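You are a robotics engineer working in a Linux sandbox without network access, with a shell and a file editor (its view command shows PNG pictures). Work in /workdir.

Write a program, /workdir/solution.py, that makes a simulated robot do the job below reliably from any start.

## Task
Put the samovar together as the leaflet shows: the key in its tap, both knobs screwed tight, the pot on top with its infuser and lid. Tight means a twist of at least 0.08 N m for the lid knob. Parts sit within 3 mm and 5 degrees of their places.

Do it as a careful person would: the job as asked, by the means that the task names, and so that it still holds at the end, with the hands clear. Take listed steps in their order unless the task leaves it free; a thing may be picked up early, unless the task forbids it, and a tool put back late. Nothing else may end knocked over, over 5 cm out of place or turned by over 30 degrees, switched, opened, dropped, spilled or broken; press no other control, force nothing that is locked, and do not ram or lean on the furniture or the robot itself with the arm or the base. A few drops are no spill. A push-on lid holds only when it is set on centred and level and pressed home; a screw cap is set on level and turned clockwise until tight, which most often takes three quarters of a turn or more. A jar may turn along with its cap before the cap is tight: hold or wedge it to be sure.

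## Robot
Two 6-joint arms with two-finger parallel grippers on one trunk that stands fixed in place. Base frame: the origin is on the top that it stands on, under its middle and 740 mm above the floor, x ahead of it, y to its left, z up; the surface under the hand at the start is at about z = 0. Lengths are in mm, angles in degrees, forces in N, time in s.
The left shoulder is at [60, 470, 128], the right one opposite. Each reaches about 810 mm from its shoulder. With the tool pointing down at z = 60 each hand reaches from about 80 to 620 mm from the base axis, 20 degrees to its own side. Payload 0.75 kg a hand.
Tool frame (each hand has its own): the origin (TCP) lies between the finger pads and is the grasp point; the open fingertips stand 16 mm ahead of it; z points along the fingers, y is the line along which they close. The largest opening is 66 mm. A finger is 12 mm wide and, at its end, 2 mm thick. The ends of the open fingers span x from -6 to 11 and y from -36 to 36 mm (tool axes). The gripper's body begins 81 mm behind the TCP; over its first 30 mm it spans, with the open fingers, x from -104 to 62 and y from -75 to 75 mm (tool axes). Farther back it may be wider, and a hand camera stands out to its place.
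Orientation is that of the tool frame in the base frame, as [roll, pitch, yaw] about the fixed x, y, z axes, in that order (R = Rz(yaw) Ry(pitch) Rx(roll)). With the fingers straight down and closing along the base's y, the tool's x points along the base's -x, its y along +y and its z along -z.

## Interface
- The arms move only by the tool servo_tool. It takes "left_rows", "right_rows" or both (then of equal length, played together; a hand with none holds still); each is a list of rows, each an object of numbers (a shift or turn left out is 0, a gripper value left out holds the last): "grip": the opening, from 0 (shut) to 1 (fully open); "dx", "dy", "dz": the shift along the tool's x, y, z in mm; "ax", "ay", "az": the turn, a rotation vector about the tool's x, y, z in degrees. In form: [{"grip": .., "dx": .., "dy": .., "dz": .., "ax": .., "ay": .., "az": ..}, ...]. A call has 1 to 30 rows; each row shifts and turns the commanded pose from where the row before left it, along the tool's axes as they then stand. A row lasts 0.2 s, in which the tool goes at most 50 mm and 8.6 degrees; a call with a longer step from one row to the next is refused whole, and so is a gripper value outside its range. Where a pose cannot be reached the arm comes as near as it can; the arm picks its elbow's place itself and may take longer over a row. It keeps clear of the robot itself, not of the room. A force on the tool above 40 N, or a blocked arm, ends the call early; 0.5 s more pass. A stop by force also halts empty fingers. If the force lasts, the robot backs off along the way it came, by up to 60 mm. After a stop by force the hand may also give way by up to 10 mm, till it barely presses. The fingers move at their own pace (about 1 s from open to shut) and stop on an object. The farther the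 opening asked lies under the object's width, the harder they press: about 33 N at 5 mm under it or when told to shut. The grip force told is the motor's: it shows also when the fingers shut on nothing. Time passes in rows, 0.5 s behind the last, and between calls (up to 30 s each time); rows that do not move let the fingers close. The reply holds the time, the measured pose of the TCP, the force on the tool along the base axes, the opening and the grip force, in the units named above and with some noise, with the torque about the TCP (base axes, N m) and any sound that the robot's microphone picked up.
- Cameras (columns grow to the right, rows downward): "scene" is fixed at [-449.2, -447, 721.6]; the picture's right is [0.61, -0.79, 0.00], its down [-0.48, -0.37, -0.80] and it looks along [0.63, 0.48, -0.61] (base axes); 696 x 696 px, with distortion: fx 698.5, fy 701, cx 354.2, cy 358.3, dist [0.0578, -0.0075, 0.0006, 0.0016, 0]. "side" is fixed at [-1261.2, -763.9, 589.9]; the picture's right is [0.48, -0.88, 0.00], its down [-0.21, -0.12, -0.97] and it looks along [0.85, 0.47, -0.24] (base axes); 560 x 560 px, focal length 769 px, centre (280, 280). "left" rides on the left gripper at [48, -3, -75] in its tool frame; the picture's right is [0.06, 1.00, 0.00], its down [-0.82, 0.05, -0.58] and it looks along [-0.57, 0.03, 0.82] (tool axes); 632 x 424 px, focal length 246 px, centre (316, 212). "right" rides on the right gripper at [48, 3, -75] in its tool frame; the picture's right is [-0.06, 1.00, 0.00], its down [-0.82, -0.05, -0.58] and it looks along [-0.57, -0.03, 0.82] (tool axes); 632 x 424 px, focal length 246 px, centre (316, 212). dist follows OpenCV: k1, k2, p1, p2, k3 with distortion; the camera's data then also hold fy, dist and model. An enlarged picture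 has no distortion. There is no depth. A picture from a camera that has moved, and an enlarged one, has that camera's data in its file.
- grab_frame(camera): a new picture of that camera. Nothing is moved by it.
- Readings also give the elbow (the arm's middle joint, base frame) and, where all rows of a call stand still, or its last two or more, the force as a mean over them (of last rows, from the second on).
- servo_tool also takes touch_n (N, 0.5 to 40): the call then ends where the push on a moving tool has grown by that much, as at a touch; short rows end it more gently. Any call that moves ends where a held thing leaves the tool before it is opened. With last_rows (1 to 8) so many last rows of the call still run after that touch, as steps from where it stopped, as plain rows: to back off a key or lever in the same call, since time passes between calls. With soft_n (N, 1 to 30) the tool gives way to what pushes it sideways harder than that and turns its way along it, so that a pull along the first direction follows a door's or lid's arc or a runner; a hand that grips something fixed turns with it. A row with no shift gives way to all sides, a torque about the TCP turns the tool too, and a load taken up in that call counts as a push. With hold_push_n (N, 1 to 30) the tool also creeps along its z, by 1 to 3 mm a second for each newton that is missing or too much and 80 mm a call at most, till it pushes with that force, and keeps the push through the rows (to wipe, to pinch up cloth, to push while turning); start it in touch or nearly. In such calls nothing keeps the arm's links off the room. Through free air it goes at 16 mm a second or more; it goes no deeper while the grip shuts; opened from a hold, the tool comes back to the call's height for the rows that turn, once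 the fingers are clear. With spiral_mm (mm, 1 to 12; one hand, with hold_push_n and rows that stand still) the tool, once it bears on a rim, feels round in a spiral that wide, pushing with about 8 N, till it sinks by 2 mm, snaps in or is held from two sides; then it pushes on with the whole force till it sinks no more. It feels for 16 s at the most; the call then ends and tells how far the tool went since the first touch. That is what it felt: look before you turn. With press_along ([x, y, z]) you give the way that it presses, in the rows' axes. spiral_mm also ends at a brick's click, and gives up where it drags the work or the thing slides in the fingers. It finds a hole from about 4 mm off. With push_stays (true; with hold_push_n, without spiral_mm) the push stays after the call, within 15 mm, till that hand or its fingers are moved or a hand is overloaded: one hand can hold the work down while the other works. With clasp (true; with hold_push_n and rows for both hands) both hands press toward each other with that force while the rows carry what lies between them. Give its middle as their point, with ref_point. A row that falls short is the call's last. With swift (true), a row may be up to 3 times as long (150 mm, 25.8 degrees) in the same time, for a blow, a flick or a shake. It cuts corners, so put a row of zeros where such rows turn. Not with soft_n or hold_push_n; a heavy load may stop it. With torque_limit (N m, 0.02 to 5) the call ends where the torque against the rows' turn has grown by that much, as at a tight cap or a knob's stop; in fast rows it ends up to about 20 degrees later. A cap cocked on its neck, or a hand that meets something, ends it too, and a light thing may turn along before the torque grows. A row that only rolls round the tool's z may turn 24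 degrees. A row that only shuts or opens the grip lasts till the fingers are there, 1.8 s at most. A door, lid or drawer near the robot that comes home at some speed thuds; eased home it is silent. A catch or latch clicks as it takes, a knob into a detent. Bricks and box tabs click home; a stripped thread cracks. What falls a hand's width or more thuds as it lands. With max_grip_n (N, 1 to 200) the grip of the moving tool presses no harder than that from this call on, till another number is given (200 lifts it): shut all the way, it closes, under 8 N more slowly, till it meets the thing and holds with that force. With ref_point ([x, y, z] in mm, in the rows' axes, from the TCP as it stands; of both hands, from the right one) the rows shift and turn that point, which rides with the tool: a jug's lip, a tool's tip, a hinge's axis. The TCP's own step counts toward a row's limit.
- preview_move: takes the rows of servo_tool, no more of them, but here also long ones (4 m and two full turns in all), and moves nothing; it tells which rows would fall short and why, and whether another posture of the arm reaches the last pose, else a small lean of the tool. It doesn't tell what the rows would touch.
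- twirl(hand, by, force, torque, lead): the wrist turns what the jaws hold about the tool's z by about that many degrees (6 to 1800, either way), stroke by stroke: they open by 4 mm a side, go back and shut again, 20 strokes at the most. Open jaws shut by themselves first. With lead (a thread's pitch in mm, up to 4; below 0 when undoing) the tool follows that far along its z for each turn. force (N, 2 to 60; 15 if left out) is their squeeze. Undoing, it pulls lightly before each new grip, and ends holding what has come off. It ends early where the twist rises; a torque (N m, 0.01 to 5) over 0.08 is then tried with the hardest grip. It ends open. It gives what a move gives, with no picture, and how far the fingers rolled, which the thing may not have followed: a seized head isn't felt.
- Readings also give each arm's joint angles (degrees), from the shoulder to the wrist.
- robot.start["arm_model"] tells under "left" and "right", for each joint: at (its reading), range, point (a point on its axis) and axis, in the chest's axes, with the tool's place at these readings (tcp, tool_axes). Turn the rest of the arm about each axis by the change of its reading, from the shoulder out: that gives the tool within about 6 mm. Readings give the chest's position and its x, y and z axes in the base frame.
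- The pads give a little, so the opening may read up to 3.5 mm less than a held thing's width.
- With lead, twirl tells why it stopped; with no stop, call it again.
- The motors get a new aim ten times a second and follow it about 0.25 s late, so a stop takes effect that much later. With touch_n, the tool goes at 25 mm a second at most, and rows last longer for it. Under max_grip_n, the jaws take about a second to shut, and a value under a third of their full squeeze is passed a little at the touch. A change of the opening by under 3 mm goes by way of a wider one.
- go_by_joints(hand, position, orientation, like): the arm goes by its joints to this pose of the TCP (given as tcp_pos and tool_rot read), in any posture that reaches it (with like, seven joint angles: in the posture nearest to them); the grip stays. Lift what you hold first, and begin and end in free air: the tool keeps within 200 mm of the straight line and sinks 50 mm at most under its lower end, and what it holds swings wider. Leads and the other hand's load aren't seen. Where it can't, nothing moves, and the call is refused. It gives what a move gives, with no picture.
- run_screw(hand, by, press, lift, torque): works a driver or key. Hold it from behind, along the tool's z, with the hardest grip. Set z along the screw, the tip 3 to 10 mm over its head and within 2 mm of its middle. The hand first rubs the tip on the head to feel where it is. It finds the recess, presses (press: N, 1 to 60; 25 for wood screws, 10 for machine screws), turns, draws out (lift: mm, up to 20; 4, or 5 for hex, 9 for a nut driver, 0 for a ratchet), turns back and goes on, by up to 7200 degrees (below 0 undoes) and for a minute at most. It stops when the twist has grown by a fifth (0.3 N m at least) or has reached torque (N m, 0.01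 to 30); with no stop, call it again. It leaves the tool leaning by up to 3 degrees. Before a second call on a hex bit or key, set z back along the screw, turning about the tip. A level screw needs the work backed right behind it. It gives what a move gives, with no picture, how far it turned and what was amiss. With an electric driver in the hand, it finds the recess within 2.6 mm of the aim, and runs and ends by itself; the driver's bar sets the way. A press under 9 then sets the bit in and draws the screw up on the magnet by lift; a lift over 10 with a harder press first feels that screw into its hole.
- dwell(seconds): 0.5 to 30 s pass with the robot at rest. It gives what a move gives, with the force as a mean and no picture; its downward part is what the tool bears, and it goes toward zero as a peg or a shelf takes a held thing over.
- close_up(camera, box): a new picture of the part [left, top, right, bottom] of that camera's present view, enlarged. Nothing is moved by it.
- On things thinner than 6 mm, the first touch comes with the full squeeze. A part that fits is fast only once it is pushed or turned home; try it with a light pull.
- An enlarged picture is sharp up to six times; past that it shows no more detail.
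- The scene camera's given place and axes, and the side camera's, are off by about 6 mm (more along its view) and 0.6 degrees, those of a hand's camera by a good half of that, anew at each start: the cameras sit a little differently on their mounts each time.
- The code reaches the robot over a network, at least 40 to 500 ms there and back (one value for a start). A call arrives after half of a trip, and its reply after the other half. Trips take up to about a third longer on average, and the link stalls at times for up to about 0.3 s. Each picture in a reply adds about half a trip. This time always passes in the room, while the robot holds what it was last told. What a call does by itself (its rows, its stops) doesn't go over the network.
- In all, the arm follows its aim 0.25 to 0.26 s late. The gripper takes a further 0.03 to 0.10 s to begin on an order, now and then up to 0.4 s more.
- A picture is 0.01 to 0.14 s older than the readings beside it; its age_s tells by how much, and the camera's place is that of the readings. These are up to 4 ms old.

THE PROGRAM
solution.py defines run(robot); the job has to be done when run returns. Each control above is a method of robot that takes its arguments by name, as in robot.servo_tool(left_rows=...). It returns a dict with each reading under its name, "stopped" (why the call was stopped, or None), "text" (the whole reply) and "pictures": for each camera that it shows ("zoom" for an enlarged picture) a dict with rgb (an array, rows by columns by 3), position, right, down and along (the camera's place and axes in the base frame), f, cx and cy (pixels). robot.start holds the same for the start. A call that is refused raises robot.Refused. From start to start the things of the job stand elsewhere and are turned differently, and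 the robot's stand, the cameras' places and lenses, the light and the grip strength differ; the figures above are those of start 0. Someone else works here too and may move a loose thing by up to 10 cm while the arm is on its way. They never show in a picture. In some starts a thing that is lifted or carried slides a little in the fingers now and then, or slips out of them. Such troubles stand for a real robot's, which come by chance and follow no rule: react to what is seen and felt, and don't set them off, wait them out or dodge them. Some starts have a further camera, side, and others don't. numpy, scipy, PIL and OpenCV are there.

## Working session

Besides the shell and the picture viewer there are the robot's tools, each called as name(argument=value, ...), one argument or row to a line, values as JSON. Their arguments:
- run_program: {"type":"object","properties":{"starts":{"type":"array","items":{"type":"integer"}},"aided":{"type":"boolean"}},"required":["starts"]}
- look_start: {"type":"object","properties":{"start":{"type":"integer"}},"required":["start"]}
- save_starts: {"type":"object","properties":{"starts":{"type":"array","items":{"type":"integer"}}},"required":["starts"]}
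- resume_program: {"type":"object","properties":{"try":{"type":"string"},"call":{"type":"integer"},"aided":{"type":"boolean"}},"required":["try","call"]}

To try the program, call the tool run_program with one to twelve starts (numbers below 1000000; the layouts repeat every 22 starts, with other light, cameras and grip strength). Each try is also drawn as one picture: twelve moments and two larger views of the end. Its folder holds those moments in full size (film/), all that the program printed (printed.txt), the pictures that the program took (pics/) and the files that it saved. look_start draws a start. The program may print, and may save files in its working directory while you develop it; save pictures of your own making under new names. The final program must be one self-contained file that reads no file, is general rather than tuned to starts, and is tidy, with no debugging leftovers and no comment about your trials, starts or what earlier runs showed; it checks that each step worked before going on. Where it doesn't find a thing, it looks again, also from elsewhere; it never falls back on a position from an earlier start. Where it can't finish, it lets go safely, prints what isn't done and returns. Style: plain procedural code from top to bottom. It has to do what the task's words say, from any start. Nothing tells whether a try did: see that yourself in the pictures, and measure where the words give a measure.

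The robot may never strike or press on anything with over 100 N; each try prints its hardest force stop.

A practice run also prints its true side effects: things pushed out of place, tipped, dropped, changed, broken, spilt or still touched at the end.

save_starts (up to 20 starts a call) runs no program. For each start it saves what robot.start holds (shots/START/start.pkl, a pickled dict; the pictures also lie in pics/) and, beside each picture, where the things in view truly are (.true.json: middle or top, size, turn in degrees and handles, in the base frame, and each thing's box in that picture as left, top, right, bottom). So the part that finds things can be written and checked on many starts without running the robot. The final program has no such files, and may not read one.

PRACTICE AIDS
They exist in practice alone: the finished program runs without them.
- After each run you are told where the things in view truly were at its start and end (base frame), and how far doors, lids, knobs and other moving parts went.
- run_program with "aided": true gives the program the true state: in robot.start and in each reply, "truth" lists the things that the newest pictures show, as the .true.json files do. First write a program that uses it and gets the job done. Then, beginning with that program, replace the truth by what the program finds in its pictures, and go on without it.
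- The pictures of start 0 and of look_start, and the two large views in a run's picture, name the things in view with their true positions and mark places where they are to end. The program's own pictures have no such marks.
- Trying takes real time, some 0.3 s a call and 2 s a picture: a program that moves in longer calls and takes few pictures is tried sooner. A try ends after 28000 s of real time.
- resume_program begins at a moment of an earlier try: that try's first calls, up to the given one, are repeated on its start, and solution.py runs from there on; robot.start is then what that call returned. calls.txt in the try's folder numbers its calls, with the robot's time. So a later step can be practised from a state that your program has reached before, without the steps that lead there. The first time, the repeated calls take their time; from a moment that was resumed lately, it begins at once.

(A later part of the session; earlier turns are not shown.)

```bash
cd /workdir && cat p/6_moving.py
```

```text
# ---------------------------------------------------------------- keeping clear

FULL_GAP = 66.3
# Upright cylinders round the trunk, and the fence that keeps the hands off the standing leaflet.
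TRUNK = [(0, 0, 55, 0, 60), (0, 0, 42, 60, 120), (-25, 0, 40, 120, 250), (-75, 0, 55, 250, 800)]
FENCE_X, FENCE_SLOPE, FENCE_TOP = 365, 0.35, 280


def finger_points(gap):
    sections = [(z, -1.4 - 0.36 * (16 - z), 8.2 + 0.2 * (16 - z), 0.1 * (16 - z), 2.4 + 0.43 * (16 - z))
                for z in (16, 8, 0, -10, -22, -35, -50, -65)]
    return np.array([(x, side * (gap / 2 + y), z) for z, x0, x1, y0, y1 in sections
                     for x in (x0, (x0 + x1) / 2, x1) for y in (y0, y1) for side in (1, -1)])


HAND_POINTS = np.array([(x, y, z) for x in (-45, -10, 30, 62) for y in (-75, -38, 0, 38, 75) for z in (-81, -125)]
                       + [(x, y, z) for x in (-104, -75) for y in (-35, 0, 35) for z in (-81, -125)]
                       + [(x, y, -66) for x in (40, 60) for y in (-12, 12)], float)


def link_points(frames):
    """Middles of balls, 40 mm in radius, that cover the upper arm, the forearm and the wrist."""
    shoulder, elbow, wrist, tool = [frames[i][:3, 3] for i in (1, 2, 4, 5)]
    return np.r_[np.linspace(shoulder, elbow, 7), np.linspace(elbow, wrist, 7)[1:], [0.7 * wrist + 0.3 * tool]]


def bulk_at(name, T):
    if lean(T) > FALLEN:
        corners, middle = moved(T, corners_of(name)), moved(T, middle_of(name)[0])[:2]
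        return [(*middle, np.linalg.norm(corners[:, :2] - middle, axis=1).max(), *np.sort(corners[:, 2])[[0, -1]])]
    return [(*moved(T, (x, y, foot))[:2], r, T[2, 3] + foot, T[2, 3] + top)
            for x, y, r, foot, top in PARTS[name]['bulk']]


def obstacles(cell, hand, but=()):
    """Upright cylinders round all that a hand has to avoid."""
    found = TRUNK + [(*cell[h]['shoulder'][:2], 90, 0, 130) for h in HANDS]
    for name in parts_known(cell):
        if name not in but and not rides_on(cell, name, hand):
            found += bulk_at(name, where(cell, name))
    if 'body' not in cell['pose']:
        found.append((250, 0, 150, 0, 190))
    other = cell[OTHER[hand]]
    frames = arm_frames(other, other['joints'])
    found += [(x, y, 50, z - 50, z + 50) for x, y, z in link_points(frames)[3:]]
    points = moved(frames[-1], np.r_[HAND_POINTS[::3], finger_points(other['gap'])[::12]])
    return np.array(found + [(x, y, 28, z - 28, z + 28) for x, y, z in points])


def room_round(points, cylinders):
    """Least distance from the points to the cylinders, the table and the fence."""
    x, y, z = points.T[:, :, None]
    aside = np.hypot(x - cylinders[:, 0], y - cylinders[:, 1]) - cylinders[:, 2]
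    above = np.maximum(cylinders[:, 3] - z, z - cylinders[:, 4])
    apart = np.hypot(np.maximum(aside, 0), np.maximum(above, 0)) + np.minimum(np.maximum(aside, above), 0)
    fence = np.max([FENCE_X + FENCE_SLOPE * z - x, z - FENCE_TOP, -y], 0)
    return min(apart.min(initial=1e3), z.min() - TRAY_FLOOR, fence.min())


def held_points(cell, hand):
    """Points round what the hand holds, in the tool's frame."""
    rings = [moved(cell['pose'][name], ring(r, z, 16) + (x, y, 0))
             for name in parts_known(cell) if cell['parent'][name] == hand
             for x, y, r, foot, top in PARTS[name]['bulk'] for z in (foot, top)]
    return np.vstack([np.zeros((0, 3)), *rings])


def joints_for(cell, hand, T):
    """The joint readings at which the tool truly is at T."""
    return arm_joints(cell[hand], inv(cell['pose'][hand + ' stand']) @ T) - cell[hand]['error']


def ease(cell, hand, joints):
    """How far, in degrees, a posture is from the joints' limits and from where the waist must swing."""
    reach = LINKS[1] * np.sin(np.radians(joints[1])) + LINKS[2] * np.sin(np.radians(joints[1] + joints[2]))
    return min((joints - LOWEST).min(), (HIGHEST - joints).min(), (reach - 65) / 3)


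def room(cell, hand, joints, points, cylinders):
    """Clearance of the arm, the hand and further points that ride with the tool."""
    frames = [cell['pose'][hand + ' stand'] @ frame for frame in arm_frames(cell[hand], joints + cell[hand]['error'])]
    links, body = link_points(frames), moved(frames[-1], np.r_[HAND_POINTS, points])
    own = (np.linalg.norm(body[:, None] - links[:5], axis=2) - (82, 70, 60, 55, 55)).min()
    foot = np.linalg.norm(arm_frames(cell[hand], joints)[-1][:2, 3] - cell[hand]['shoulder'][:2]) - 106
    return min(room_round(body, cylinders), room_round(links[5:], cylinders) - 40, own, foot)


# ---------------------------------------------------------------- moving

SLACK = np.array([0.15, 1.0, 0.4, 0.15, 0.2, 0.15])  # what a joint's command loses where it turns back


def note_reply(cell, reply):
    cell['reply'] = reply
    for hand in HANDS:
        note_joints(cell, hand, read_tool(reply, hand))
        cell[hand]['gap'] = reply[hand + '_finger_gap']


def drive(cell, hand, postures, **options):
    """Commands the arm through these joint readings, one a row; True if a torque limit ended it."""
    arm = cell[hand]
    for first in range(0, len(postures), 30):
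        rows = []
        for joints in postures[first:first + 30]:
            T = arm_frames(arm, joints)[-1]
            rows.append(dict(zip(('dx', 'dy', 'dz', 'ax', 'ay', 'az'), between(arm['command'], T).tolist())))
            arm['way'] = np.clip(arm['way'] + 2 * (joints - arm_joints(arm, arm['command'])) / SLACK, -1, 1)
            arm['command'] = T
        reply = cell['robot'].servo_tool(**{hand + '_rows': rows}, **options)
        note_reply(cell, reply)
        if reply['stopped'] or 'out of reach' in reply['text']:
            arm['command'] = read_tool(reply, hand)
            if 'torque_limit' in options and 'torque' in (reply['stopped'] or ''):
                return True
            short = re.findall(r'short by ([\d.]+) mm and ([\d.]+) degrees', reply['text'])
            if reply['stopped'] or np.array(short or 99, float).max() > 8:
                raise RuntimeError(reply['stopped'] or 'a pose was out of reach')
    return False


def set_gap(cell, hand, gap):
    rows = [dict(grip=float(np.clip(gap / FULL_GAP, 0, 1))), {}]
    note_reply(cell, cell['robot'].servo_tool(**{hand + '_rows': rows}))


def paced(arm, corners, speed):
    """Postures, one a row, along straight stretches in joint space, easing in and out."""
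    fine = np.vstack([np.linspace(a, b, 30) for a, b in zip(corners, corners[1:])])
    tools = [arm_frames(arm, joints)[-1] for joints in fine]
    steps = np.array([between(A, B) for A, B in zip(tools, tools[1:])])
    cost = np.max([np.linalg.norm(steps[:, :3], axis=1) / speed, np.linalg.norm(steps[:, 3:], axis=1) / 7,
                   abs(np.diff(fine, axis=0)).max(1) / 9], 0)
    done = np.r_[0, np.cumsum(cost + 1e-9)]
    count = int(done[-1]) + 4
    pace = np.minimum(np.minimum(np.arange(count) + 1, count - np.arange(count)), 3)
    marks = np.cumsum(pace) / pace.sum() * done[-1]
    return list(np.array([np.interp(marks, done, column) for column in fine.T]).T)


def find_route(cell, hand, goal):
    """The shortest chain of clear stretches in joint space to a tool pose, by way of raised and random postures."""
    arm, cylinders, rng = cell[hand], obstacles(cell, hand), np.random.default_rng(0)
    points = np.r_[finger_points(arm['gap']), held_points(cell, hand)]
    ends = arm['joints'], joints_for(cell, hand, goal)
    end_room = [room(cell, hand, joints, points, cylinders) for joints in ends]

    def is_free(joints):
        wanted = min([22] + [space - 2 + abs(joints - end).max() for space, end in zip(end_room, ends)])
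        return room(cell, hand, joints, points, cylinders) >= wanted

    @cache
    def is_clear(a, b):
        return all(map(is_free, np.linspace(nodes[a], nodes[b], int(abs(nodes[b] - nodes[a]).max() / 2.5) + 2)[1:]))

    nodes = [joints_for(cell, hand, pose((0, 0, up)) @ T) for up in (20, 40, 80, 130, 200)
             for T in (where(cell, hand), goal)]
    nodes += list(np.linspace(*ends, 300) + rng.normal(0, 1, (300, 6)) * (20, 25, 25, 15, 25, 15))
    nodes = np.array([*ends, *(joints for joints in nodes if ease(cell, hand, joints) > -3 and is_free(joints))])
    lengths = np.linalg.norm((nodes[:, None] - nodes) * (2, 2, 2, 1, 1, 0.5), axis=2) + 15
    for _ in range(1500):
        before, chain = dijkstra(lengths, indices=0, return_predecessors=True)[1], [1]
        while chain[0] > 0:
            chain.insert(0, before[chain[0]])
        if chain[0] < 0:
            break
        blocked = next((stretch for stretch in zip(chain, chain[1:]) if not is_clear(*stretch)), None)
        if blocked is None:
            return nodes[chain]
        lengths[blocked] = np.inf
    raise RuntimeError('no clear way')


def travel(cell, hand, goal):
    """Goes to a tool pose through free air, more slowly with a load."""
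    arm, route = cell[hand], find_route(cell, hand, goal)
    route[0] = arm_joints(arm, arm['command'])
    drive(cell, hand, paced(arm, route, 25 if len(held_points(cell, hand)) else 40) + [route[-1]] * 3)


def slack_for(arm, step):
    """What must be added to a step of the joints' commands to overcome their friction."""
    return SLACK / 2 * (np.sign(step) - arm['way']) * np.minimum(abs(step) / 0.2, 1)


def glide(cell, hand, goal, speed=8):
    """Goes straight toward a tool pose as far as the arm reaches, keeping the command's lead over the joints."""
    arm, T = cell[hand], where(cell, hand)
    twist = between(T, goal)
    count = int(max(np.linalg.norm(twist[:3]) / speed, np.linalg.norm(twist[3:]) / 3)) + 1
    path = [joints_for(cell, hand, twisted(T, twist * (k + 1) / count)) for k in range(count)]
    least = min(ease(cell, hand, arm['joints']) - 1, -3)
    path = list(takewhile(lambda joints: ease(cell, hand, joints) > least, path)) or [arm['joints']]
    lead = arm_joints(arm, arm['command']) - arm['joints'] + slack_for(arm, path[-1] - arm['joints'])
    drive(cell, hand, [joints + lead for joints in path + path[-1:] * 2])


def steer(cell, hand, miss, point):
    """One small step that moves a frame riding with the tool by a twist, sparing joints that would turn back."""
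    arm = cell[hand]
    weight = np.array([1, 1, 1, 1.5, 1.5, 1.2])
    slopes = weight[:, None] * (adjoint(inv(point)) @ arm_slopes(arm_frames(arm, arm['joints'] + arm['error'])))
    damping = np.full(6, 0.3)
    for _ in range(2):
        step = np.linalg.solve(slopes.T @ slopes + np.diag(damping), slopes.T @ (weight * miss))
        damping = 0.3 + 3 * (SLACK * (np.sign(step) - arm['way'])) ** 2
    step, before = step * (abs(step) > 0.025), arm['joints']
    drive(cell, hand, [arm_joints(arm, arm['command']) + np.clip(step + slack_for(arm, step), -2.5, 2.5)] * 3)
    arm['way'] = np.where((arm['joints'] - before) * np.sign(step) > 0.08, np.sign(step), arm['way'])


def settle(cell, hand, goal, point, within=0.6, along=1.5):
    """Steers till a frame riding with the tool is at the goal; along its z it may be farther off."""
    for _ in range(10):
        miss = between(where(cell, hand) @ point, goal)
        if np.hypot(*miss[:2]) < within and abs(miss[2]) < along and np.linalg.norm(miss[3:]) < 1.2:
            return
        miss[2] -= np.clip(miss[2], -along / 2, along / 2)
        steer(cell, hand, 0.75 * miss, point)


def vantage(cell, hand, target, distance, sights, bearing=0, keep_off=()):
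    """A free tool pose whose camera sees a point past the fingers, as near to the wishes as can be.

    sights are angles from straight down, the best first; bearing turns the view away from the arm's own line.
    """
    arm, cylinders = cell[hand], np.array([*obstacles(cell, hand), *keep_off])
    points = np.r_[finger_points(FULL_GAP), held_points(cell, hand)]
    outward = np.degrees(np.arctan2(*(np.asarray(target) - arm['shoulder'])[1::-1]))
    best, best_merit = None, -np.inf
    for rank, sight in enumerate(sights):
        for aside in range(-90, 91, 15):
            for farther in (0, 30, 60):
                spot_in_tool = arm['mount'][:3, 3] + (distance + farther) * rot((0, -12, 0))[:, 2]
                T = pointing(target, outward + bearing + aside, sight - 12) @ pose(-spot_in_tool)
                joints = joints_for(cell, hand, T)
                margin = min(ease(cell, hand, joints) - 2, room(cell, hand, joints, points, cylinders) - 25)
                merit = min(margin, 10) - 4 * rank - abs(aside) / 6 - farther / 6
                if margin > 0 and merit > best_merit:
                    best, best_merit = T, merit
    return best


def park(cell, hand):
    goal = pointing((210, 300 * SIDE[hand], 260), -48 * SIDE[hand], 0)
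    if abs(joints_for(cell, hand, goal) - cell[hand]['joints']).max() > 4:
        travel(cell, hand, goal)
```

```bash
cd /workdir && sed -n 1,350p p/7_job.py
```

```text
# ---------------------------------------------------------------- finding the parts

LOOSE = dict(left=('lid', 'key', 'left knob', 'right knob'), right=('pot', 'crown', 'pot lid', 'infuser'))
# Points on the left side of the table that are looked at in turn; those on the right mirror them.
SURVEY = [(170, 255), (75, 295), (70, 200), (250, 210), (190, 350), (140, 130), (300, 320), (300, 130), (0, 300),
          (120, 20), (10, 140), (400, 170), (400, 320), (390, 20)]


def survey(cell, hand, names):
    """Looks at place after place on the hand's side till these parts are found, first where they were lost."""
    hints = [place for name, place in cell['lost'].items() if name in names and name not in cell['pose']]
    for x, y in hints + [(x, y * SIDE[hand]) for x, y in SURVEY]:
        if all(name in cell['pose'] for name in names) and cell[hand]['measured']:
            return
        park(cell, OTHER[hand])
        goal = vantage(cell, hand, (x, y, 0), 250, (10, 0, 20, -10, 30))
        if goal is not None:
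            travel(cell, hand, goal)
            cell[hand]['measured'] = cell[hand]['measured'] or look_at_fingers(cell, hand)
            spot(cell, hand, names)


def find_part(cell, name):
    """Searches the side of the table where a part belongs or was lost and, if need be, the other one."""
    own = 'left' if name in LOOSE['left'] else 'right'
    first = own if name not in cell['lost'] or cell['lost'][name][1] * SIDE[own] > 0 else OTHER[own]
    survey(cell, first, LOOSE[own])
    survey(cell, OTHER[first], [name])
    if name not in cell['pose']:
        raise RuntimeError('it was not found')


def find_body(cell, hands):
    """Finds the samovar and its tap from above."""
    for x, y in ((250, 10), (200, 60), (300, -60), (200, -60), (300, 60)):
        for hand in hands:
            park(cell, OTHER[hand])
            goal = vantage(cell, hand, (x, y, 150), 290, (25, 35, 45))
            if goal is None:
                continue
            travel(cell, hand, goal)
            spot(cell, hand, ['body'])
            if 'body' in cell['pose']:
                if 'tap' not in cell['pose']:
                    set_thing(cell, 'tap', 'body', pose(PARTS['tap']['seat']), spread(0.4, 0.7, 0.7, 0.2, 0.2, 0.2))
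                if look(cell, hand, 'tap'):
                    return
                forget(cell, 'body')
    raise RuntimeError('the samovar was not found')


def measure_body(cell, hands):
    """Finds the samovar and looks at it from several sides, which also shows the errors of the arms' readings."""
    find_body(cell, hands)
    for hand in hands:
        park(cell, OTHER[hand])
        for bearing in (-30, 30):
            goal = vantage(cell, hand, moved(where(cell, 'body'), (0, -20, 120)), 250, (30, 40, 50), bearing)
            if goal is not None:
                travel(cell, hand, goal)
                for name in ('body', 'tap'):
                    look(cell, hand, name)


def look_round(cell, hand, name):
    """Makes sure that the neighbours of a loose part still stand where they were."""
    near = [other for other in LOOSE[hand] if other != name and cell['parent'].get(other, 'unknown') is None
            and share_visible(cell, hand, other) > 0.6]
    picture = photo(cell, hand) if near else None
    gone = [other for other in near
            if match_part(cell, hand, picture, other)[0] < GOOD_FIT and not look(cell, hand, other)]
    for other in gone:
        lose(cell, other)
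    if gone:
        raise RuntimeError('things beside it have been moved')


# ---------------------------------------------------------------- gripping

FEASIBLE = -8  # the least merit of a grip that is tried


def nearer_hand(cell, name):
    return min(HANDS, key=lambda hand: np.linalg.norm(where(cell, name)[:3, 3] - cell[hand]['shoulder']))


def width_at(name, grip):
    """How wide a part is between the fingers at a grip: the tool's pose in the part's frame."""
    height = moved(grip, PARTS[name]['pad'])[2]
    return min(PARTS[name]['pinches'], key=lambda pinch: abs(pinch[0][2] - height))[1]


def open_gap(name, width):
    return min(width + (9 if 'knob' in name else 14), FULL_GAP)


def grip_merit(cell, hand, name, T, grip, rise, cylinders):
    """How well a grip suits a part at T, going straight up and backing off: clear of things, easy for the joints."""
    fingers, own = finger_points(open_gap(name, width_at(name, grip))), np.array(bulk_at(name, T))
    margin, space, awkward = 25, 18, 0
    for tool in (T @ grip, pose((0, 0, rise)) @ T @ grip, T @ grip @ pose((0, 0, -55))):
        joints = joints_for(cell, hand, tool)
        margin = min(margin, ease(cell, hand, joints))
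        if margin < 0:
            return -np.inf
        off_table = moved(inv(tool), np.maximum(moved(tool, fingers), (-np.inf, -np.inf, 20)))
        space = min(space, room(cell, hand, joints, off_table, cylinders), room_round(moved(tool, HAND_POINTS), own))
        awkward = max(awkward, abs(joints[3]) / 12 + abs(joints[5]) / 60)
    return margin / 2.5 + space - 10 * max(4 - space, 0) - awkward


def grips_round(name, point, tilt):
    """The grips with one tilt all round a part's axis; a rim can be pinched on either side of the hand."""
    azimuths = (90, 270) if name == 'key' else range(0, 360, 15)
    return [[pose(turn=(0, 0, a)) @ pointing(p, 0, tilt) @ pose(np.negative(PARTS[name]['pad'])) for a in azimuths]
            for p in {point, (point[0], -point[1], point[2])}]


def times_failed(cell, tool):
    return sum(np.linalg.norm(between(tool, other)) < 9 for other in cell['failed'])


def plan_grip(cell, hand, name):
    """The grip that suits both the part's place and its seat best, if any; near the shoulder it leans inward."""
    part, here, seat = PARTS[name], where(cell, name), seat_of(cell, name)
    cylinders = obstacles(cell, hand, [name])
    wished = np.interp(np.hypot(*(here[:2, 3] - cell[hand]['shoulder'][:2])), (123, 150), (-40, 0))
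    best, best_merit = None, -30
    for tilt in part['tilts']:
        for grips in grips_round(name, part['grip'], tilt):
            picks, places = [[grip_merit(cell, hand, name, T, grip, rise, cylinders) for grip in grips]
                             for T, rise in ((here, 45), (seat, part['entry'] + 25))]
            for grip, pick, place in zip(grips, picks, places):
                place = place if part['symmetry'] == 360 else max(places)
                merit = min(pick, place) + 0.3 * (pick + place) - 15 * times_failed(cell, here @ grip)
                merit -= max(tilt - wished, 2 * (wished - tilt)) / (3 if wished else 6)
                if merit > best_merit and place > 0:
                    best, best_merit = grip, merit
    return best


def plan_pinch(cell, hand, name):
    """A grip on a fallen part from which the hand can seat it or stand it up, or else at least move it."""
    here, cylinders = where(cell, name), obstacles(cell, hand, [name])
    floor, options = moved(here, corners_of(name))[:, 2].min(), []
    for point, width, tilts in PARTS[name]['pinches']:
        for tilt in {*tilts, *np.negative(tilts)}:
            for grip in sum(grips_round(name, point, tilt), []):
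                tool = here @ grip
                if tool[2, 2] < -0.5 and abs(tool[2, 1]) < (0.2 if width > 10 else 0.4):
                    back = max(floor + 1.5 - moved(tool, finger_points(width))[:, 2].min(), 0) / -tool[2, 2]
                    grip = grip @ pose((0, 0, -back))
                    merit = grip_merit(cell, hand, name, here, grip, 45, cylinders)
                    if merit > FEASIBLE and back < 6:
                        options.append((max(abs(tilt), 40) + back + 15 * times_failed(cell, here @ grip) - merit, grip))
    grips = [grip for _, grip in sorted(options, key=lambda option: option[0])]
    for grip in grips[:12]:
        if plan_turn(cell, hand, name, grip) is not None or plan_rest(cell, hand, name, grip, [0]) is not None:
            return grip
    return grips[0] if grips else None


def plan_turn(cell, hand, name, grip):
    """Of the headings that a part may have on its seat, the one that suits the hand best, if any does."""
    part, cylinders = PARTS[name], obstacles(cell, hand, [name])
    seat = pose((0, 0, release_height(name, grip))) @ seat_of(cell, name)
    if width_at(name, grip) != part['pinches'][0][1] or lean(grip) < 117:
        return None
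    turns = [pose(turn=(0, 0, angle)) for angle in range(0, 360, part['symmetry'] or 10)]
    merits = [grip_merit(cell, hand, name, seat @ turn, grip, part['entry'] + 25, cylinders) for turn in turns]
    return turns[np.argmax(merits)] if max(merits) > FEASIBLE else None


def holds(cell, hand):
    return abs(cell[hand]['gap'] - cell['width'] + 1) < min(3.5, cell['width'] / 2)


def must_see(cell, hand, name):
    """Measures a part again; a loose one that is not seen as expected may lie otherwise, or have gone."""
    if look(cell, hand, name) is False:
        if cell['parent'][name] is None:
            expected = where(cell, name)
            lose(cell, name)
            confirm(cell, hand, name, expected)
        raise RuntimeError('it is no longer where it was')


def take_hold(cell, hand, name, grip):
    """Closes in on a part, looking at it on the way, and shuts the fingers on it."""
    tool = pose()
    cell.update(width=width_at(name, grip), share=0.8, mishaps=0)
    park(cell, OTHER[hand])
    cell['failed'].append(where(cell, name) @ grip)
    travel(cell, hand, where(cell, name) @ grip @ pose((0, 0, -55)))
    set_gap(cell, hand, open_gap(name, cell['width']))
    must_see(cell, hand, name)
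    if cell['parent'][name] is None:
        look_round(cell, hand, name)
    settle(cell, hand, where(cell, name) @ grip @ pose((0, 0, -45)), tool, 2, 10)
    cell['task'] = hand, name
    glide(cell, hand, where(cell, name) @ grip @ pose((0, 0, -22)))
    must_see(cell, hand, name)
    settle(cell, hand, where(cell, name) @ grip @ pose((0, 0, -18)), tool, 1.2, 6)
    glide(cell, hand, where(cell, name) @ grip @ pose((0, 0, -3)), 5)
    settle(cell, hand, where(cell, name) @ grip, tool, 0.7, 0.9)
    if np.linalg.norm(between(where(cell, hand), where(cell, name) @ grip)[:3]) > 5:
        raise RuntimeError('the fingers did not get to it')
    set_gap(cell, hand, 0)
    if not holds(cell, hand):
        raise RuntimeError('the grip missed')
    cell['failed'].pop()


def choose_grip(cell, name):
    """The hand and the grip for a part: the nearer hand if it can get at it."""
    plan = plan_pinch if lean(where(cell, name)) > FALLEN else plan_grip
    for hand in (nearer_hand(cell, name), OTHER[nearer_hand(cell, name)]):
        park(cell, OTHER[hand])
        grip = plan(cell, hand, name)
        if grip is not None:
            return hand, grip
    raise RuntimeError('no grip is in reach')


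def pick_up(cell, name):
    """Finds a part, grips it, lifts it and measures how it sits in the fingers."""
    find_part(cell, name)
    hand, grip = choose_grip(cell, name)
    take_hold(cell, hand, name, grip)
    here = where(cell, name)
    if cell['parent'][name] is None:
        floor = moved(here, corners_of(name))[:, 2].min()
        cell['emptied'].append((PARTS[name]['size'], (*moved(here, middle_of(name)[0])[:2], floor)))
        if in_holder(cell, name):
            set_thing(cell, 'holder', None, here, spread(1, 1, 0.3, 0, 0, 0))
    hand_over(cell, name, hand, held_doubt(name, 1))
    glide(cell, hand, pose((0, 0, 45)) @ where(cell, hand), 6)
    loosen(cell, hand, spread(0.02, 0.2, 0.2, 0.1, 0.2, 0.1))
    must_hold(cell, hand, name)


def must_hold(cell, hand, name):
    if not holds(cell, hand) or not measure_load(cell, hand, name):
        raise RuntimeError('it is not seen in the hand')


# ---------------------------------------------------------------- setting down

def seat_of(cell, name):
    """A part's place on its support: upright, with the samovar's heading, and as near its axis as may be."""
    part, body = PARTS[name], where(cell, 'body')
    place = moved(where(cell, part['support']), part['seat'])
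    inward = (body[:3, 3] - place) * (1, 1, 0)
    return pose(place + unit(inward) * min(np.linalg.norm(inward), part.get('play', 0) / 2), (0, 0, heading(body)))


def release_height(name, grip):
    """How far over its seat a part is let go: where the thread begins, or where the fingertips meet the pot."""
    if name == 'infuser':
        tips = moved(grip, [(x, 0, 16) for x in (-1.4, 8.2)])
        return max(PARTS[name]['entry'] - tips[:, 2].min(), 0)
    return THREAD * ('knob' in name)


def lower(cell, hand, point, seat):
    """Lowers a frame of the load along a seat's axis till the load rests; returns its height over the seat."""
    heights, pushes = [], []
    for _ in range(70):
        miss = between(where(cell, hand) @ point, seat)
        heights.append(-miss[2])
        pushes.append(cell['reply'].get(hand + '_mean force', cell['reply'][hand + '_ft_force'])[2])
        stalled = sum(height - heights[-1] < 1.2 for height in heights[:-1])
        push = pushes[-1] - max(np.median(pushes), 2)
        if heights[-1] < -1.5 or stalled > (2 if heights[-1] < 1.5 else 4 if push > 0 else 8) or (stalled and push > 5):
            break
        miss *= 0.6
        miss[2] = -2
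        steer(cell, hand, miss, point)
    return heights[-1]


def measure_over_seat(cell, hand, name):
    """Measures a held part and what bears it from both hands; returns how far that shifted the one on the other."""
    support = PARTS[name]['support']
    before, seen = relative(cell, support, name)[0], []
    must_hold(cell, hand, name)
    for eye, enough in ((OTHER[hand], 0.4), (hand, 0.3)):
        if 'support' in PARTS[support] and 'knob' not in name:
            seen.append(look(cell, eye, PARTS[support]['support'], 0.4))
        seen.append(look(cell, eye, support, enough))
    if False in seen and True not in seen:
        forget(cell, 'body')
        raise RuntimeError('the samovar is no longer where it was')
    look(cell, OTHER[hand], name, 0.45)
    return np.hypot(*between(before, relative(cell, support, name)[0])[:2])


def is_on_stud(cell, hand, name):
    """Whether a knob that has come to rest in the hand is seen on its stud, not beside it."""
    loosen(cell, hand, PLAY / 8)
    measure_over_seat(cell, hand, name)
    return np.hypot(*between(seat_of(cell, name), where(cell, name))[:2]) < 3 and lean(where(cell, name)) < 8


def bring_home(cell, hand, name, turn):
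    """Carries the held part over its seat and lowers it till it rests there."""
    entry = PARTS[name]['entry']

    def seat(up):
        return pose((0, 0, up)) @ seat_of(cell, name) @ turn

    travel(cell, hand, seat(entry + 25) @ inv(cell['pose'][name]))
    for _ in range(3):
        measure_over_seat(cell, hand, name)
        settle(cell, hand, seat(entry + 18), cell['pose'][name], 2, 8)
        glide(cell, hand, seat(entry + 7) @ inv(cell['pose'][name]), 4)
        for _ in range(3):
            surprise = measure_over_seat(cell, hand, name)
            settle(cell, hand, seat(entry + 5), cell['pose'][name], 0.6, 2.5)
            if surprise < 1.5:
                break
        height = lower(cell, hand, cell['pose'][name], seat(release_height(name, inv(cell['pose'][name]))))
        loosen(cell, 'body', spread(0.5, 0.5, 0, 0, 0, 0.2))
        if height < (5 if name == 'infuser' else 2.5) and ('knob' not in name or is_on_stud(cell, hand, name)):
            return
        glide(cell, hand, seat(entry + 20) @ inv(cell['pose'][name]), 4)
        loosen(cell, hand, PLAY / 4)
    raise RuntimeError('it did not go into its place')


def let_go(cell, hand, name):
    set_gap(cell, hand, open_gap(name, cell['width']))
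    glide(cell, hand, where(cell, hand) @ pose((0, 0, -55)), 6)
    cell['task'] = None


def ways_down(cell, name, grip, tilt):
    """Poses for a part with this tilt between the fingers: where parts as large have been, or in its holder."""
    part, corners = PARTS[name], corners_of(name)
    turns = [pose(turn=(0, 0, a)) @ pose(turn=tilt * unit(grip[:3, 1] * (1, 1, 0))) for a in range(0, 360, 15)]
    if name == 'key' and tilt == 0 and 'holder' in cell['pose']:
        return [pose(where(cell, 'holder')[:3, 3]) @ turn for turn in turns]
    if abs(tilt) > part['rights'] and min(abs(abs(tilt) - np.abs(part['lies']))) > 12:
        return []
    return [resting(name, turn, spot, corners) for size, spot in cell['emptied'] if size >= part['size']
            for turn in turns if (turn @ grip)[2, 2] < -0.4]


def plan_rest(cell, hand, name, grip, tilts):
    """A free pose on the table for a part, with the first of the tilts that the hand can give it, if any."""
```

```bash
cd /workdir && sed -n 351,700p p/7_job.py
```

```text
    part, corners = PARTS[name], corners_of(name)[::5]
    for tilt in tilts:
        cylinders = obstacles(cell, hand, [name] + ['holder'] * (name == 'key' and tilt == 0))
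        best, best_merit = None, -np.inf
        for T in ways_down(cell, name, grip, tilt):
            merit = grip_merit(cell, hand, name, T, grip, 45, cylinders)
            if merit > FEASIBLE and room_round(moved(T, corners) + (0, 0, 20), cylinders) > 10:
                if abs(tilt) > max(part['rights'], FALLEN):
                    for turn, slant in ((0, 40), (180, -30)):
                        tool = pointing(moved(T, part['grip']), np.degrees(np.arctan2(*-T[1::-1, 2])) + turn, slant)
                        merit += max(grip_merit(cell, hand, name, T, inv(T) @ tool, 45, cylinders), -30)
                if merit > best_merit:
                    best, best_merit = T, merit
        if best is not None:
            return best


def set_down(cell, hand, name):
    """Puts the held part on the table, to be found and gripped anew."""
    park(cell, OTHER[hand])
    rest = plan_rest(cell, hand, name, inv(cell['pose'][name]), sorted(range(-175, 181, 5), key=abs))
    if rest is None:
        raise RuntimeError('there is no place to put it down')
    level = inv(rest) @ pose(rest[:3, 3])
    travel(cell, hand, pose((0, 0, 40)) @ rest @ inv(cell['pose'][name]))
    measure_load(cell, hand, name)
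    if name == 'key' and lean(rest) < FALLEN and look(cell, hand, 'holder'):
        rest[:3, 3] = where(cell, 'holder')[:3, 3]
    settle(cell, hand, pose(rest[:3, 3] + (0, 0, 28)), cell['pose'][name] @ level, 0.8, 5)
    lower(cell, hand, cell['pose'][name] @ level, pose(rest[:3, 3] - (0, 0, 4)))
    lose(cell, name)
    let_go(cell, hand, name)


def watch(cell, hand, name, seat):
    """Brings the other hand to where its camera sees the part go onto its seat."""
    other = OTHER[hand]
    points = moved(seat @ inv(cell['pose'][name]), np.r_[HAND_POINTS[::3], [(0, 0, 0)]])
    keep_off = [(x, y, 45, z - 40, z + 110) for x, y, z in points] + bulk_at(name, pose((0, 0, 30)) @ seat)
    goal = vantage(cell, other, moved(seat, (0, 0, 15 + PARTS[name]['entry'])), 170 + PARTS[name]['size'],
                   (65, 55, 75, 45, 35), 0, keep_off)
    if goal is not None:
        travel(cell, other, goal)


def is_seated(cell, hand, name, rise):
    """Measures where a part has come to rest on its support, and tells whether that is this far over its seat."""
    part = PARTS[name]
    place = inv(where(cell, part['support'])) @ pose((0, 0, rise)) @ seat_of(cell, name)
    place = pose(place[:3, 3], (0, 0, heading(place) if part['symmetry'] else 0))
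    set_thing(cell, name, part['support'], place, spread(2, 2, 2, 2, 2, 3 if part['symmetry'] else 0.01))
    loosen(cell, hand, PLAY / 4)
    for eye in (hand, OTHER[hand]):
        look(cell, eye, part['support'], 0.4)
    if not any([look(cell, eye, name) for eye in (hand, OTHER[hand])]):
        loosen(cell, name, spread(3, 3, 6, 8, 8, 8 if part['symmetry'] else 0))
        if not any([look(cell, eye, name) for eye in (hand, OTHER[hand])]):
            return None
    off = between(place, cell['pose'][name])
    return bool(np.linalg.norm(off[:3]) < 3 and np.linalg.norm(off[3:]) < 4.5)


def look_again(cell, name, rise):
    """Checks from another side a part that was left on its support; one that is not seen there is lost."""
    hand = nearer_hand(cell, name)
    goal = vantage(cell, hand, moved(seat_of(cell, name), (0, 0, 20)), 190, (45, 35, 55, 25))
    if goal is not None:
        travel(cell, hand, goal)
    seated = is_seated(cell, hand, name, rise)
    if seated is None:
        lose(cell, name)
    return seated


def get_in_hand(cell, name):
    """Grips a part, setting it down and gripping anew till the grip suits its seat. Returns the hand and the turn."""
    for _ in range(5):
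        if cell['parent'].get(name) not in HANDS:
            pick_up(cell, name)
        hand = cell['parent'][name]
        turn = plan_turn(cell, hand, name, inv(cell['pose'][name]))
        if turn is not None:
            return hand, turn
        set_down(cell, hand, name)
    raise RuntimeError('no grip suits its place')


def fit_part(cell, name):
    """Takes a part from where it is to its seat."""
    rise = THREAD * ('knob' in name)
    if cell['parent'].get(name) == PARTS[name]['support'] and look_again(cell, name, rise):
        return
    hand, turn = get_in_hand(cell, name)
    watch(cell, hand, name, seat_of(cell, name) @ turn)
    bring_home(cell, hand, name, turn)
    hand_over(cell, name, PARTS[name]['support'], np.zeros((6, 6)))
    let_go(cell, hand, name)
    if not is_seated(cell, hand, name, rise):
        raise RuntimeError('it is not seen to sit right')


# ---------------------------------------------------------------- keeping the parts in line

SHIFT = spread(1.2, 1.2, 0.05, 0.05, 0.05, 2)  # of a part that slides on its seat


def measure_all(cell, hand, carrier):
    """Measures a part and all that it carries; returns those that are seen."""
    return [name for name in parts_known(cell) if rides_on(cell, name, carrier) and look(cell, hand, name, 0.35)]


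def face_samovar(cell, hand):
    """Goes to where the camera sees the whole samovar and measures its parts; returns those that are seen."""
    goal = vantage(cell, hand, moved(where(cell, 'body'), (0, -10, 160)), 290, (35, 45, 25))
    if goal is not None:
        travel(cell, hand, goal)
    loosen(cell, hand, PLAY)
    return measure_all(cell, hand, 'body')


def look_over(cell, name, hands):
    """Measures how the parts, level on their seats, have shifted and turned; True if this part is seen."""
    loosen(cell, 'body', spread(2, 2, 0, 0, 0, 2))
    for other, part in PARTS.items():
        if 'play' in part and rides_on(cell, other, 'body'):
            set_thing(cell, other, part['support'], pose(part['seat'], (0, 0, heading(cell['pose'][other]))),
                      spread(part['play'], part['play'], 0.3, 0.1, 0.1, 5 if part['symmetry'] else 0.01))
    return any([name in face_samovar(cell, hand) for hand in hands])


def out_of_line(cell, name):
    """The twist that would bring a seated part to the samovar's axis and heading."""
    T, body = where(cell, name), where(cell, 'body')
    turn = heading(inv(T) @ body) if PARTS[name]['symmetry'] else 0
    return np.r_[between(T, pose((*body[:2, 3], T[2, 3])))[:2], 0, 0, 0, turn]


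def nudge(cell, name):
    """Grips a seated part and slides it into line while the other hand watches."""
    hand, grip = choose_grip(cell, name)
    take_hold(cell, hand, name, grip)
    loosen(cell, name, SHIFT)
    face_samovar(cell, OTHER[hand])
    for _ in range(6):
        miss = out_of_line(cell, name)
        if np.hypot(*miss[:2]) < 0.6 and abs(miss[5]) < 0.8:
            break
        point, goal = inv(where(cell, hand)) @ where(cell, name), twisted(where(cell, name), 0.8 * miss)
        for _ in range(2):
            steer(cell, hand, 0.8 * between(where(cell, hand) @ point, goal), point)
        slid = between(where(cell, name), where(cell, hand) @ point) * (1, 1, 0, 0, 0, 1)
        cell['pose'][name] = twisted(cell['pose'][name], slid)
        loosen(cell, name, SHIFT)
        if not measure_all(cell, OTHER[hand], name):
            break
    let_go(cell, hand, name)
    is_seated(cell, hand, name, 0)


def square(cell, name):
    """Brings a part that the work has shifted or turned back in line, asking less with each try."""
    for slack in (1, 1.3, 1.6, 1.9):
        level = cell['parent'].get(name) == PARTS[name]['support'] and lean(where(cell, name)) < 3.5
        if not level or not look_over(cell, name, HANDS):
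            fit_part(cell, name)
            continue
        miss = out_of_line(cell, name) / slack
        if np.hypot(*miss[:2]) < PARTS[name]['within'] and abs(miss[5]) < 2.2:
            return
        nudge(cell, name)
    raise RuntimeError('it does not stay in line with the samovar')


# ---------------------------------------------------------------- screwing the knobs on

TIGHT = 0.145  # N m beyond the friction of a free turn; the task asks for 0.08
ROLL = np.eye(6)[5]


def twist_felt(cell, hand):
    return -np.dot(cell['reply'][hand + '_wrist_torque'], read_tool(cell['reply'], hand)[:3, 2])


def roll_on(cell, hand, pace, free):
    """Rolls the wrist clockwise to its limit, degree by degree where the twist rises; True once the knob is tight."""
    arm, careful, felt = cell[hand], 0, [0, 0]
    posture = arm_joints(arm, arm['command']) * (1 - ROLL)
    while arm['joints'][5] < HIGHEST[5] - 8 or (careful and arm['joints'][5] < HIGHEST[5]):
        roll = arm_joints(arm, arm['command'])[5]
        if careful:
            drive(cell, hand, [posture + (roll + 1) * ROLL] * 2)
            careful -= 1
            felt.append(twist_felt(cell, hand))
            if np.mean(felt[-3:]) > np.median(free) + TIGHT:
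                return True
        else:
            angles = np.minimum(np.arange(roll + pace, HIGHEST[5] - 3 + pace, pace)[:29], HIGHEST[5] - 3)
            rows = [posture + angle * ROLL for angle in (*angles, angles[-1])]
            if drive(cell, hand, rows, torque_limit=0.07) or twist_felt(cell, hand) > np.median(free) + 0.08:
                careful = 25
            else:
                free.append(twist_felt(cell, hand))
    return False


def bear_down(cell, hand, depth):
    """Commands the tool to this depth under where it is, which makes the soft arm press."""
    arm = cell[hand]
    lowered = pose((0, 0, read_tool(cell['reply'], hand)[2, 3] - depth - arm['command'][2, 3])) @ arm['command']
    drive(cell, hand, [np.r_[arm_joints(arm, lowered)[:5], arm['joints'][5]]] * 3)


def turn_stroke(cell, hand, pace, free):
    """One stroke of the wrist, pressing down so that the lid stays put; True once the knob is tight."""
    bear_down(cell, hand, 9)
    tight = roll_on(cell, hand, pace, free)
    bear_down(cell, hand, -2)
    return tight


def over_knob(cell, hand, name):
    """The upright tool pose on a knob with the wrist wound back as far as it goes."""
    grip = pointing(KNOB['grip'], 0, 0) @ pose((0, 0, -11))
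    tools = [pose(where(cell, name)[:3, 3], (0, 0, turn)) @ grip for turn in range(0, 360, 5)]
    return min(tools, key=lambda tool: (joints_for(cell, hand, tool)[5] - LOWEST[5] - 4) % 360)


def grip_again(cell, hand, name):
    """Opens, winds the wrist back, measures the knob and shuts on it again."""
    arm = cell[hand]
    set_gap(cell, hand, open_gap(name, cell['width']))
    joints = arm_joints(arm, arm['command'])
    wound = np.r_[joints[:5], joints_for(cell, hand, over_knob(cell, hand, name))[5]]
    drive(cell, hand, [*np.linspace(joints, wound, int(abs(wound - joints)[5] / 8) + 3), wound, wound])
    loosen(cell, hand, PLAY)
    loosen(cell, 'lid', SHIFT / 6)
    loosen(cell, name, spread(0, 0, 0.7, 0, 0, 0))
    must_see(cell, hand, name)
    look(cell, hand, 'lid', 0.2)
    settle(cell, hand, over_knob(cell, hand, name), pose(), 1, 1.2)
    set_gap(cell, hand, 0)
    if not holds(cell, hand):
        raise RuntimeError('the grip missed')


def screw_tight(cell, name):
    """Screws a knob that stands on its stud down, stroke by stroke, more slowly as it nears the lid."""
    if cell['parent'].get(name) != 'lid':
        fit_part(cell, name)
    hand, free = nearer_hand(cell, name), [0.04]
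    set_thing(cell, name, 'lid', pose((0, 0, THREAD / 2)) @ pose(PARTS[name]['seat']), spread(0.3, 0.3, 2, 1, 1, 0.01))
    take_hold(cell, hand, name, inv(where(cell, name)) @ over_knob(cell, hand, name))
    for pace in (8, 8, 8, 5, 3, 3, 3, 3):
        if turn_stroke(cell, hand, pace, free):
            let_go(cell, hand, name)
            look_over(cell, 'lid', [hand])
            if not is_seated(cell, hand, name, 0):
                raise RuntimeError('it is not seen to sit right')
            return
        grip_again(cell, hand, name)
    raise RuntimeError('it does not get tight')


# ---------------------------------------------------------------- the job

STEPS = [(fit_part, 'key'), (fit_part, 'lid'), (fit_part, 'left knob'), (screw_tight, 'left knob'),
         (fit_part, 'right knob'), (screw_tight, 'right knob'), (square, 'lid'), (fit_part, 'crown'),
         (fit_part, 'pot'), (fit_part, 'infuser'), (square, 'pot'), (fit_part, 'pot lid'), (square, 'pot lid')]


def recover(cell):
    """After a mishap: goes on once with a part that is still seen in the hand, else puts it down or lets go."""
    if cell['task'] is None:
        return
    hand, name = cell['task']
    loosen(cell, hand, PLAY)
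    if cell['parent'].get(name) == hand:
        set_gap(cell, hand, 0)
        if holds(cell, hand):
            cell['mishaps'] += 1
            if not measure_load(cell, hand, name) or cell['mishaps'] > 1:
                set_down(cell, hand, name)
            return
        if 'body' in cell['pose'] and np.hypot(*between(seat_of(cell, name), where(cell, name))[:2]) < 30:
            hand_over(cell, name, PARTS[name]['support'], np.zeros((6, 6)))
        else:
            lose(cell, name)
    let_go(cell, hand, name)


def prepare(cell):
    """Finds whatever is not known: the parts on both sides, and the samovar."""
    for hand in HANDS:
        if not cell[hand]['measured']:
            park(cell, hand)
            survey(cell, hand, LOOSE[hand])
    if 'body' not in cell['pose']:
        measure_body(cell, [hand for hand in HANDS if not len(held_points(cell, hand))])


def attempt(cell, step, name, tries):
    """Does a step, recovering from its mishaps; True if it is done."""
    for _ in range(tries):
        try:
            recover(cell)
            step(cell, name)
            return True
        except Exception as trouble:
            print(f'{name}: {trouble}')
    return False


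def withdraw(cell, hand):
    """Puts down whatever the hand holds and takes it out of the way."""
    for name in parts_known(cell):
        if cell['parent'][name] == hand:
            set_down(cell, hand, name)
    park(cell, hand)


def run(robot):
    cell, to_do = new_cell(robot), list(STEPS)

    def next_step(cell, name):
        prepare(cell)
        to_do[0][0](cell, name)

    while to_do and attempt(cell, next_step, to_do[0][1], 6):
        del to_do[0]
    for hand in HANDS:
        attempt(cell, withdraw, hand, 3)
    if to_do:
        print('Not done:', ', '.join(dict.fromkeys(name for _, name in to_do)))
    else:
        print('The samovar is put together.')
```

```bash
cd /workdir && cat tr.sh; cat trace.py | head -150; ls runs | tail -30
```

```text
#!/bin/bash
# brief trace: tr.sh RUN START [regex] [width]
grep -E "SEAT|TROUBLE|lowered|!!|Error|${3:-XXXX}" runs/$1_start$2/trace.txt | grep -v "the torque grew" | cut -c1-${4:-200} | head -60


# ---- development tracing
import pickle as _pk, traceback as _tb
np.set_printoptions(precision=1,suppress=True,linewidth=200)
_LOG=[]; _C={}; _OUT=open('trace.txt','w')
_print=print
def say(*a): _print(f"[{_C.get('n',0)}]",*a,file=_OUT,flush=True)
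def _wrap(name,after=None,before=None):
    f=globals()[name]
    def g(*a,**k):
        if before: before(*a,**k)
        r=f(*a,**k)
        if after: after(r,*a,**k)
        return r
    globals()[name]=g
def _photo(r,cell,hand,*a): _C['pic']=_C.get('pic',-1)+1; r['id']=_C['pic']
def _match(r,cell,hand,picture,name,search=None):
    sh,(sl,ex,tw,left)=r; T=relative(cell,hand+' camera',name)[0]
    sig=float(np.sqrt(tw@np.linalg.inv(ex)@tw)); W=where(cell,name)[:3,:3]
    say(f"  see {hand} {name} #{len(_LOG)} share {sh:.2f} sig {sig:.1f} d",W@tw[:3],W@tw[3:],'search' if search is not None else '')
    view=inv(where(cell,hand+' camera'))
    _LOG.append(dict(hand=hand,name=name,pid=picture['id'],pic=dict(picture,rgb=cv2.imencode('.jpg',picture['rgb'],[1,97,cv2.IMWRITE_JPEG_SAMPLING_FACTOR,cv2.IMWRITE_JPEG_SAMPLING_FACTOR_444])[1]),T=T,fit=twisted(T,tw),expected=ex,share=sh,search=search,parent=dict(cell['parent']),truth=dict(_C.get('truth',{})),call=_C.get('n',0),
        poses={n:view@where(cell,n) for n in parts_known(cell)+list(HANDS)},view=view,gaps={h:cell[h]['gap'] for h in HANDS},joints=cell[hand]['joints'].copy(),way=cell[hand]['way'].copy()))
_wrap('photo',_photo); _wrap('match_part',_match)
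_wrap('look',lambda r,c,h,n,*a: r is None and say('  unseen',h,n))
_wrap('look_at_fingers',lambda r,c,h: say('fingers',h,r,between(c[h]['mount'],c['pose'][h+' camera'])))
_wrap('confirm',lambda r,c,h,n,p: say('confirm',h,n,r,p[:3,3],round(lean(p)),(where(c,n)[:3,3],round(heading(where(c,n)),1),'lean',round(lean(where(c,n)),1),_tr(n)) if r else ''))
def _tr(n): return [(t['centre'],t['tilt']) for k,t in _C.get('truth',{}).items() if n.split()[-1] in k and (n!='lid' or k=='samovar lid')]
def _plan(r,c,h,n): say('plan',h,n,None) if r is None else say('plan',h,n,'tilt',round(np.degrees(np.arctan2(-r[2,0],-r[2,2]))),'tool',round(180-lean(where(c,n)@r)),'joints',joints_for(c,h,where(c,n)@r))
_wrap('plan_grip',_plan); _wrap('plan_pinch',_plan)
_wrap('plan_rest',lambda r,c,h,n,g,t: len(t)>1 and r is not None and say('REST',h,n,r[:3,3],'lean',round(lean(r)),'joints',joints_for(c,h,r@g)))
_wrap('plan_turn',lambda r,c,h,n,g: r is not None and say('turn',h,n,round(heading(r)),'joints',joints_for(c,h,seat_of(c,n)@r@g)))
_wrap('travel',lambda r,c,h,g: say('travel',h,g[:3,3],'miss',between(where(c,h),g)))
_wrap('settle',lambda r,c,h,g,p,*a: say('settle',_C['n']-_C['n0'],'miss',between(where(c,h)@p,g)),lambda *a:_C.update(n0=_C['n']))
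_wrap('set_gap',lambda r,c,h,g: say('gap',h,round(g,1),c[h]['gap'],c['reply'][h+'_gripper_force']))
def _steer(r,c,h,m,p):
    if _C.get('seat') is not None: say('   low',between(_C['seat'],where(c,h)@p),c['reply'][h+'_mean force'])
_wrap('steer',_steer)
_wrap('lower',lambda r,*a:(_C.update(seat=None),say('lowered',round(r,1))),lambda c,h,n,s,*a,**k:_C.update(seat=s))
_cs=is_seated
def is_seated(c,h,n,rise):
    try: return _cs(c,h,n,rise)
    finally:
        if n in c['pose']: say('SEAT',n,between(seat_of(c,n),where(c,n))[[0,1,2,5]],'lean',round(lean(where(c,n)),1),'lidyaw',round(heading(c['pose']['lid']),1),'TRUTH',' '.join(f"{k.split()[-1][:5]}:{t['centre'][0]:.0f},{t['centre'][1]:.0f},{t['foot_top_z'][0]:.0f}/{t['yaw']:.0f}/{t['tilt']}" for k,t in _C.get('truth',{}).items() if t['centre'][2]>90 and 'leaflet' not in k))
_wrap('new_cell',lambda r,rb:_C.update(cell=r))
_DR=[]
def _tk(c):
    T=_C.get('truth',{}); k=[t for n,t in T.items() if 'knob' in n and t['centre'][2]>150]; h=where(c,c['task'][0])[:3,3]
    k=min(k,key=lambda t:np.linalg.norm(t['centre']-h)) if k else dict(yaw=0)
    return f"lid {T['samovar lid']['yaw']-T['brass samovar']['yaw']:.0f} knob {(k['yaw']-T['samovar lid']['yaw'])%360:.0f}" if 'samovar lid' in T else ''
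def _drive(r,c,h,ps,**k):
    a=c[h]; rp=c['reply']; _DR.append(dict(call=_C['n'],hand=h,n=len(ps),cmd=arm_joints(a,a['command']),q=a['joints'].copy(),way=a['way'].copy(),err=a['error'].copy(),f=rp.get(h+'_mean force',rp[h+'_ft_force']),tq=rp[h+'_wrist_torque'],t=rp.get('t')))
    if _C.get('rolling'): say('ROLL' if k else 'roll','STOP' if r else '',round(a['joints'][5],1),round(twist_felt(c,h),3),'fz',round(_DR[-1]['f'][2]),_tk(c))
_wrap('drive',_drive)
_wrap('roll_on',lambda r,*a:_C.update(rolling=0),lambda *a:_C.update(rolling=1))
_wrap('let_go',lambda r,c,h,n:_C.update(rolling=0))
_wrap('is_on_stud',lambda r,c,h,n: say('STUD',r,between(seat_of(c,n),where(c,n))[:3],round(lean(where(c,n)),1)))
_wrap('measure_over_seat',lambda r,c,h,n: say('surprise',round(r,1)))
def _line(tag,c):
    B=inv(where(c,'body')); T=_C.get('truth',{}); b=T.get('brass samovar'); out=[]
    for n,k in (('lid','samovar lid'),('crown','samovar crown'),('pot','flowered samovar pot'),('infuser','tea infuser'),('pot lid','china pot lid')):
        if rides_on(c,n,'body'):
            X=B@where(c,n); s=f"{n} {X[0,3]:.1f},{X[1,3]:.1f}"+(f"/{heading(X):.1f}" if PARTS[n]['symmetry'] else '')
            if b and k in T:
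                d=moved(inv(pose((*b['centre'][:2],0),(0,0,b['yaw']))@pose((0,36.3,0))),T[k]['centre'])-(n=='pot',0,0)
                s+=f" ({d[0]:.1f},{d[1]:.1f}"+(f"/{T[k]['yaw']-b['yaw']:.0f}" if PARTS[n]['symmetry'] else '')+')'
            out.append(s)
    say(tag,' | '.join(out))
_wrap('look_over',lambda r,c,m,h: _line(f'LINE {m} {r}',c))
_wrap('out_of_line',lambda r,c,m: _C.get('nudging') and _line('  nudge',c))
_wrap('nudge',lambda r,*a:_C.update(nudging=0),lambda *a:_C.update(nudging=1))
def print(*a,**k):
    _print(*a,**k)
    import sys
    if sys.exc_info()[0] not in (None,RuntimeError): say('Error',_tb.format_exc())
    if not k and 'cell' in _C: say('TROUBLE',*a,[(n,t['centre'],t['tilt']) for n,t in _C.get('truth',{}).items() if a and (str(a[0]).split(':')[0].split() or ['?'])[-1] in n])
_run=run
class _Spy:
    def __init__(s,r): s.r=r; s.start=r.start; s.Refused=r.Refused
    def __getattr__(s,k):
        def f(**a):
            _C['n']=_C.get('n',0)+1; r=getattr(s.r,k)(**a)
            T=_C.setdefault('truth',{}); new=r.get('truth') or []
            if any(t['name']=='lid knob' for t in new): [T.pop(n) for n in list(T) if 'knob' in n]
            for i,t in enumerate(new): T[t['name']+(str(i) if t['name']=='lid knob' else '')]=t
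            odd=[l for l in r['text'].split('\n') if not l.startswith(('t:','left_','right_','chest ','left joints allow','right joints allow')) and 'f, cx and cy' not in l and l.strip()]
            if (r['stopped'] or odd) and k!='grab_frame': say('!!',k,r['stopped'],odd)
            if k=='twirl': say('twirl',a,r[a['hand']+'_tcp_pos'],r[a['hand']+'_tool_rot'],r[a['hand']+'_finger_gap'])
            return r
        return f
def run(robot):
    try: _run(_Spy(robot))
    except Exception: say(_tb.format_exc()); print(_tb.format_exc()[-300:])
    c=_C['cell']; say('END',{n:(where(c,n)[:3,3].round(1).tolist(),round(heading(where(c,n)),1)) for n in parts_known(c)},[c[h]['error'] for h in HANDS])
    _pk.dump(_LOG,open('log.pkl','wb')); _pk.dump(_DR,open('drive.pkl','wb'))
026_start6
027_start13
027_start16
027_start21
027_start22
027_start24
027_start27
027_start28
027_start29
027_start30
027_start31
027_start33
027_start36
028_start16
028_start22
028_start27
028_start29
028_start36
029_start100
029_start101
029_start102
029_start103
029_start104
029_start105
029_start106
029_start107
029_start108
029_start109
029_start110
029_start111
```

```bash
cd /workdir && d=$(ls -d runs/029*100* | head -1); echo $d; ls $d | head; grep -n "" $d/calls.txt | sed -n 270,300p | cut -c1-420
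```

```text
runs/029_start100
calls.txt
drive.pkl
film
film.png
log.pkl
pics
printed.txt
solution.py
trace.txt
270:270 443.7 s close_up
271:271 444.9 s servo_tool
272:272 446.7 s servo_tool
273:273 446.9 s close_up
274:274 448.1 s servo_tool
275:275 449.9 s servo_tool
276:276 451.1 s servo_tool
277:277 452.2 s servo_tool
278:278 453.4 s servo_tool
279:279 454.6 s servo_tool
280:280 455.6 s servo_tool
281:281 455.6 s close_up
282:282 460.2 s servo_tool
283:283 462.7 s servo_tool
284:284 463.7 s servo_tool
285:285 463.8 s close_up
286:286 466.6 s servo_tool
287:287 470.2 s servo_tool
288:288 471.2 s servo_tool
289:289 471.3 s close_up
290:290 475.8 s servo_tool
291:291 478.9 s servo_tool
292:292 479.0 s close_up
293:293 480.3 s servo_tool
294:294 481.4 s servo_tool
295:295 482.6 s servo_tool
296:296 483.8 s servo_tool
297:297 484.9 s servo_tool
298:298 486.1 s servo_tool
299:299 487.3 s servo_tool
300:300 488.5 s servo_tool
```

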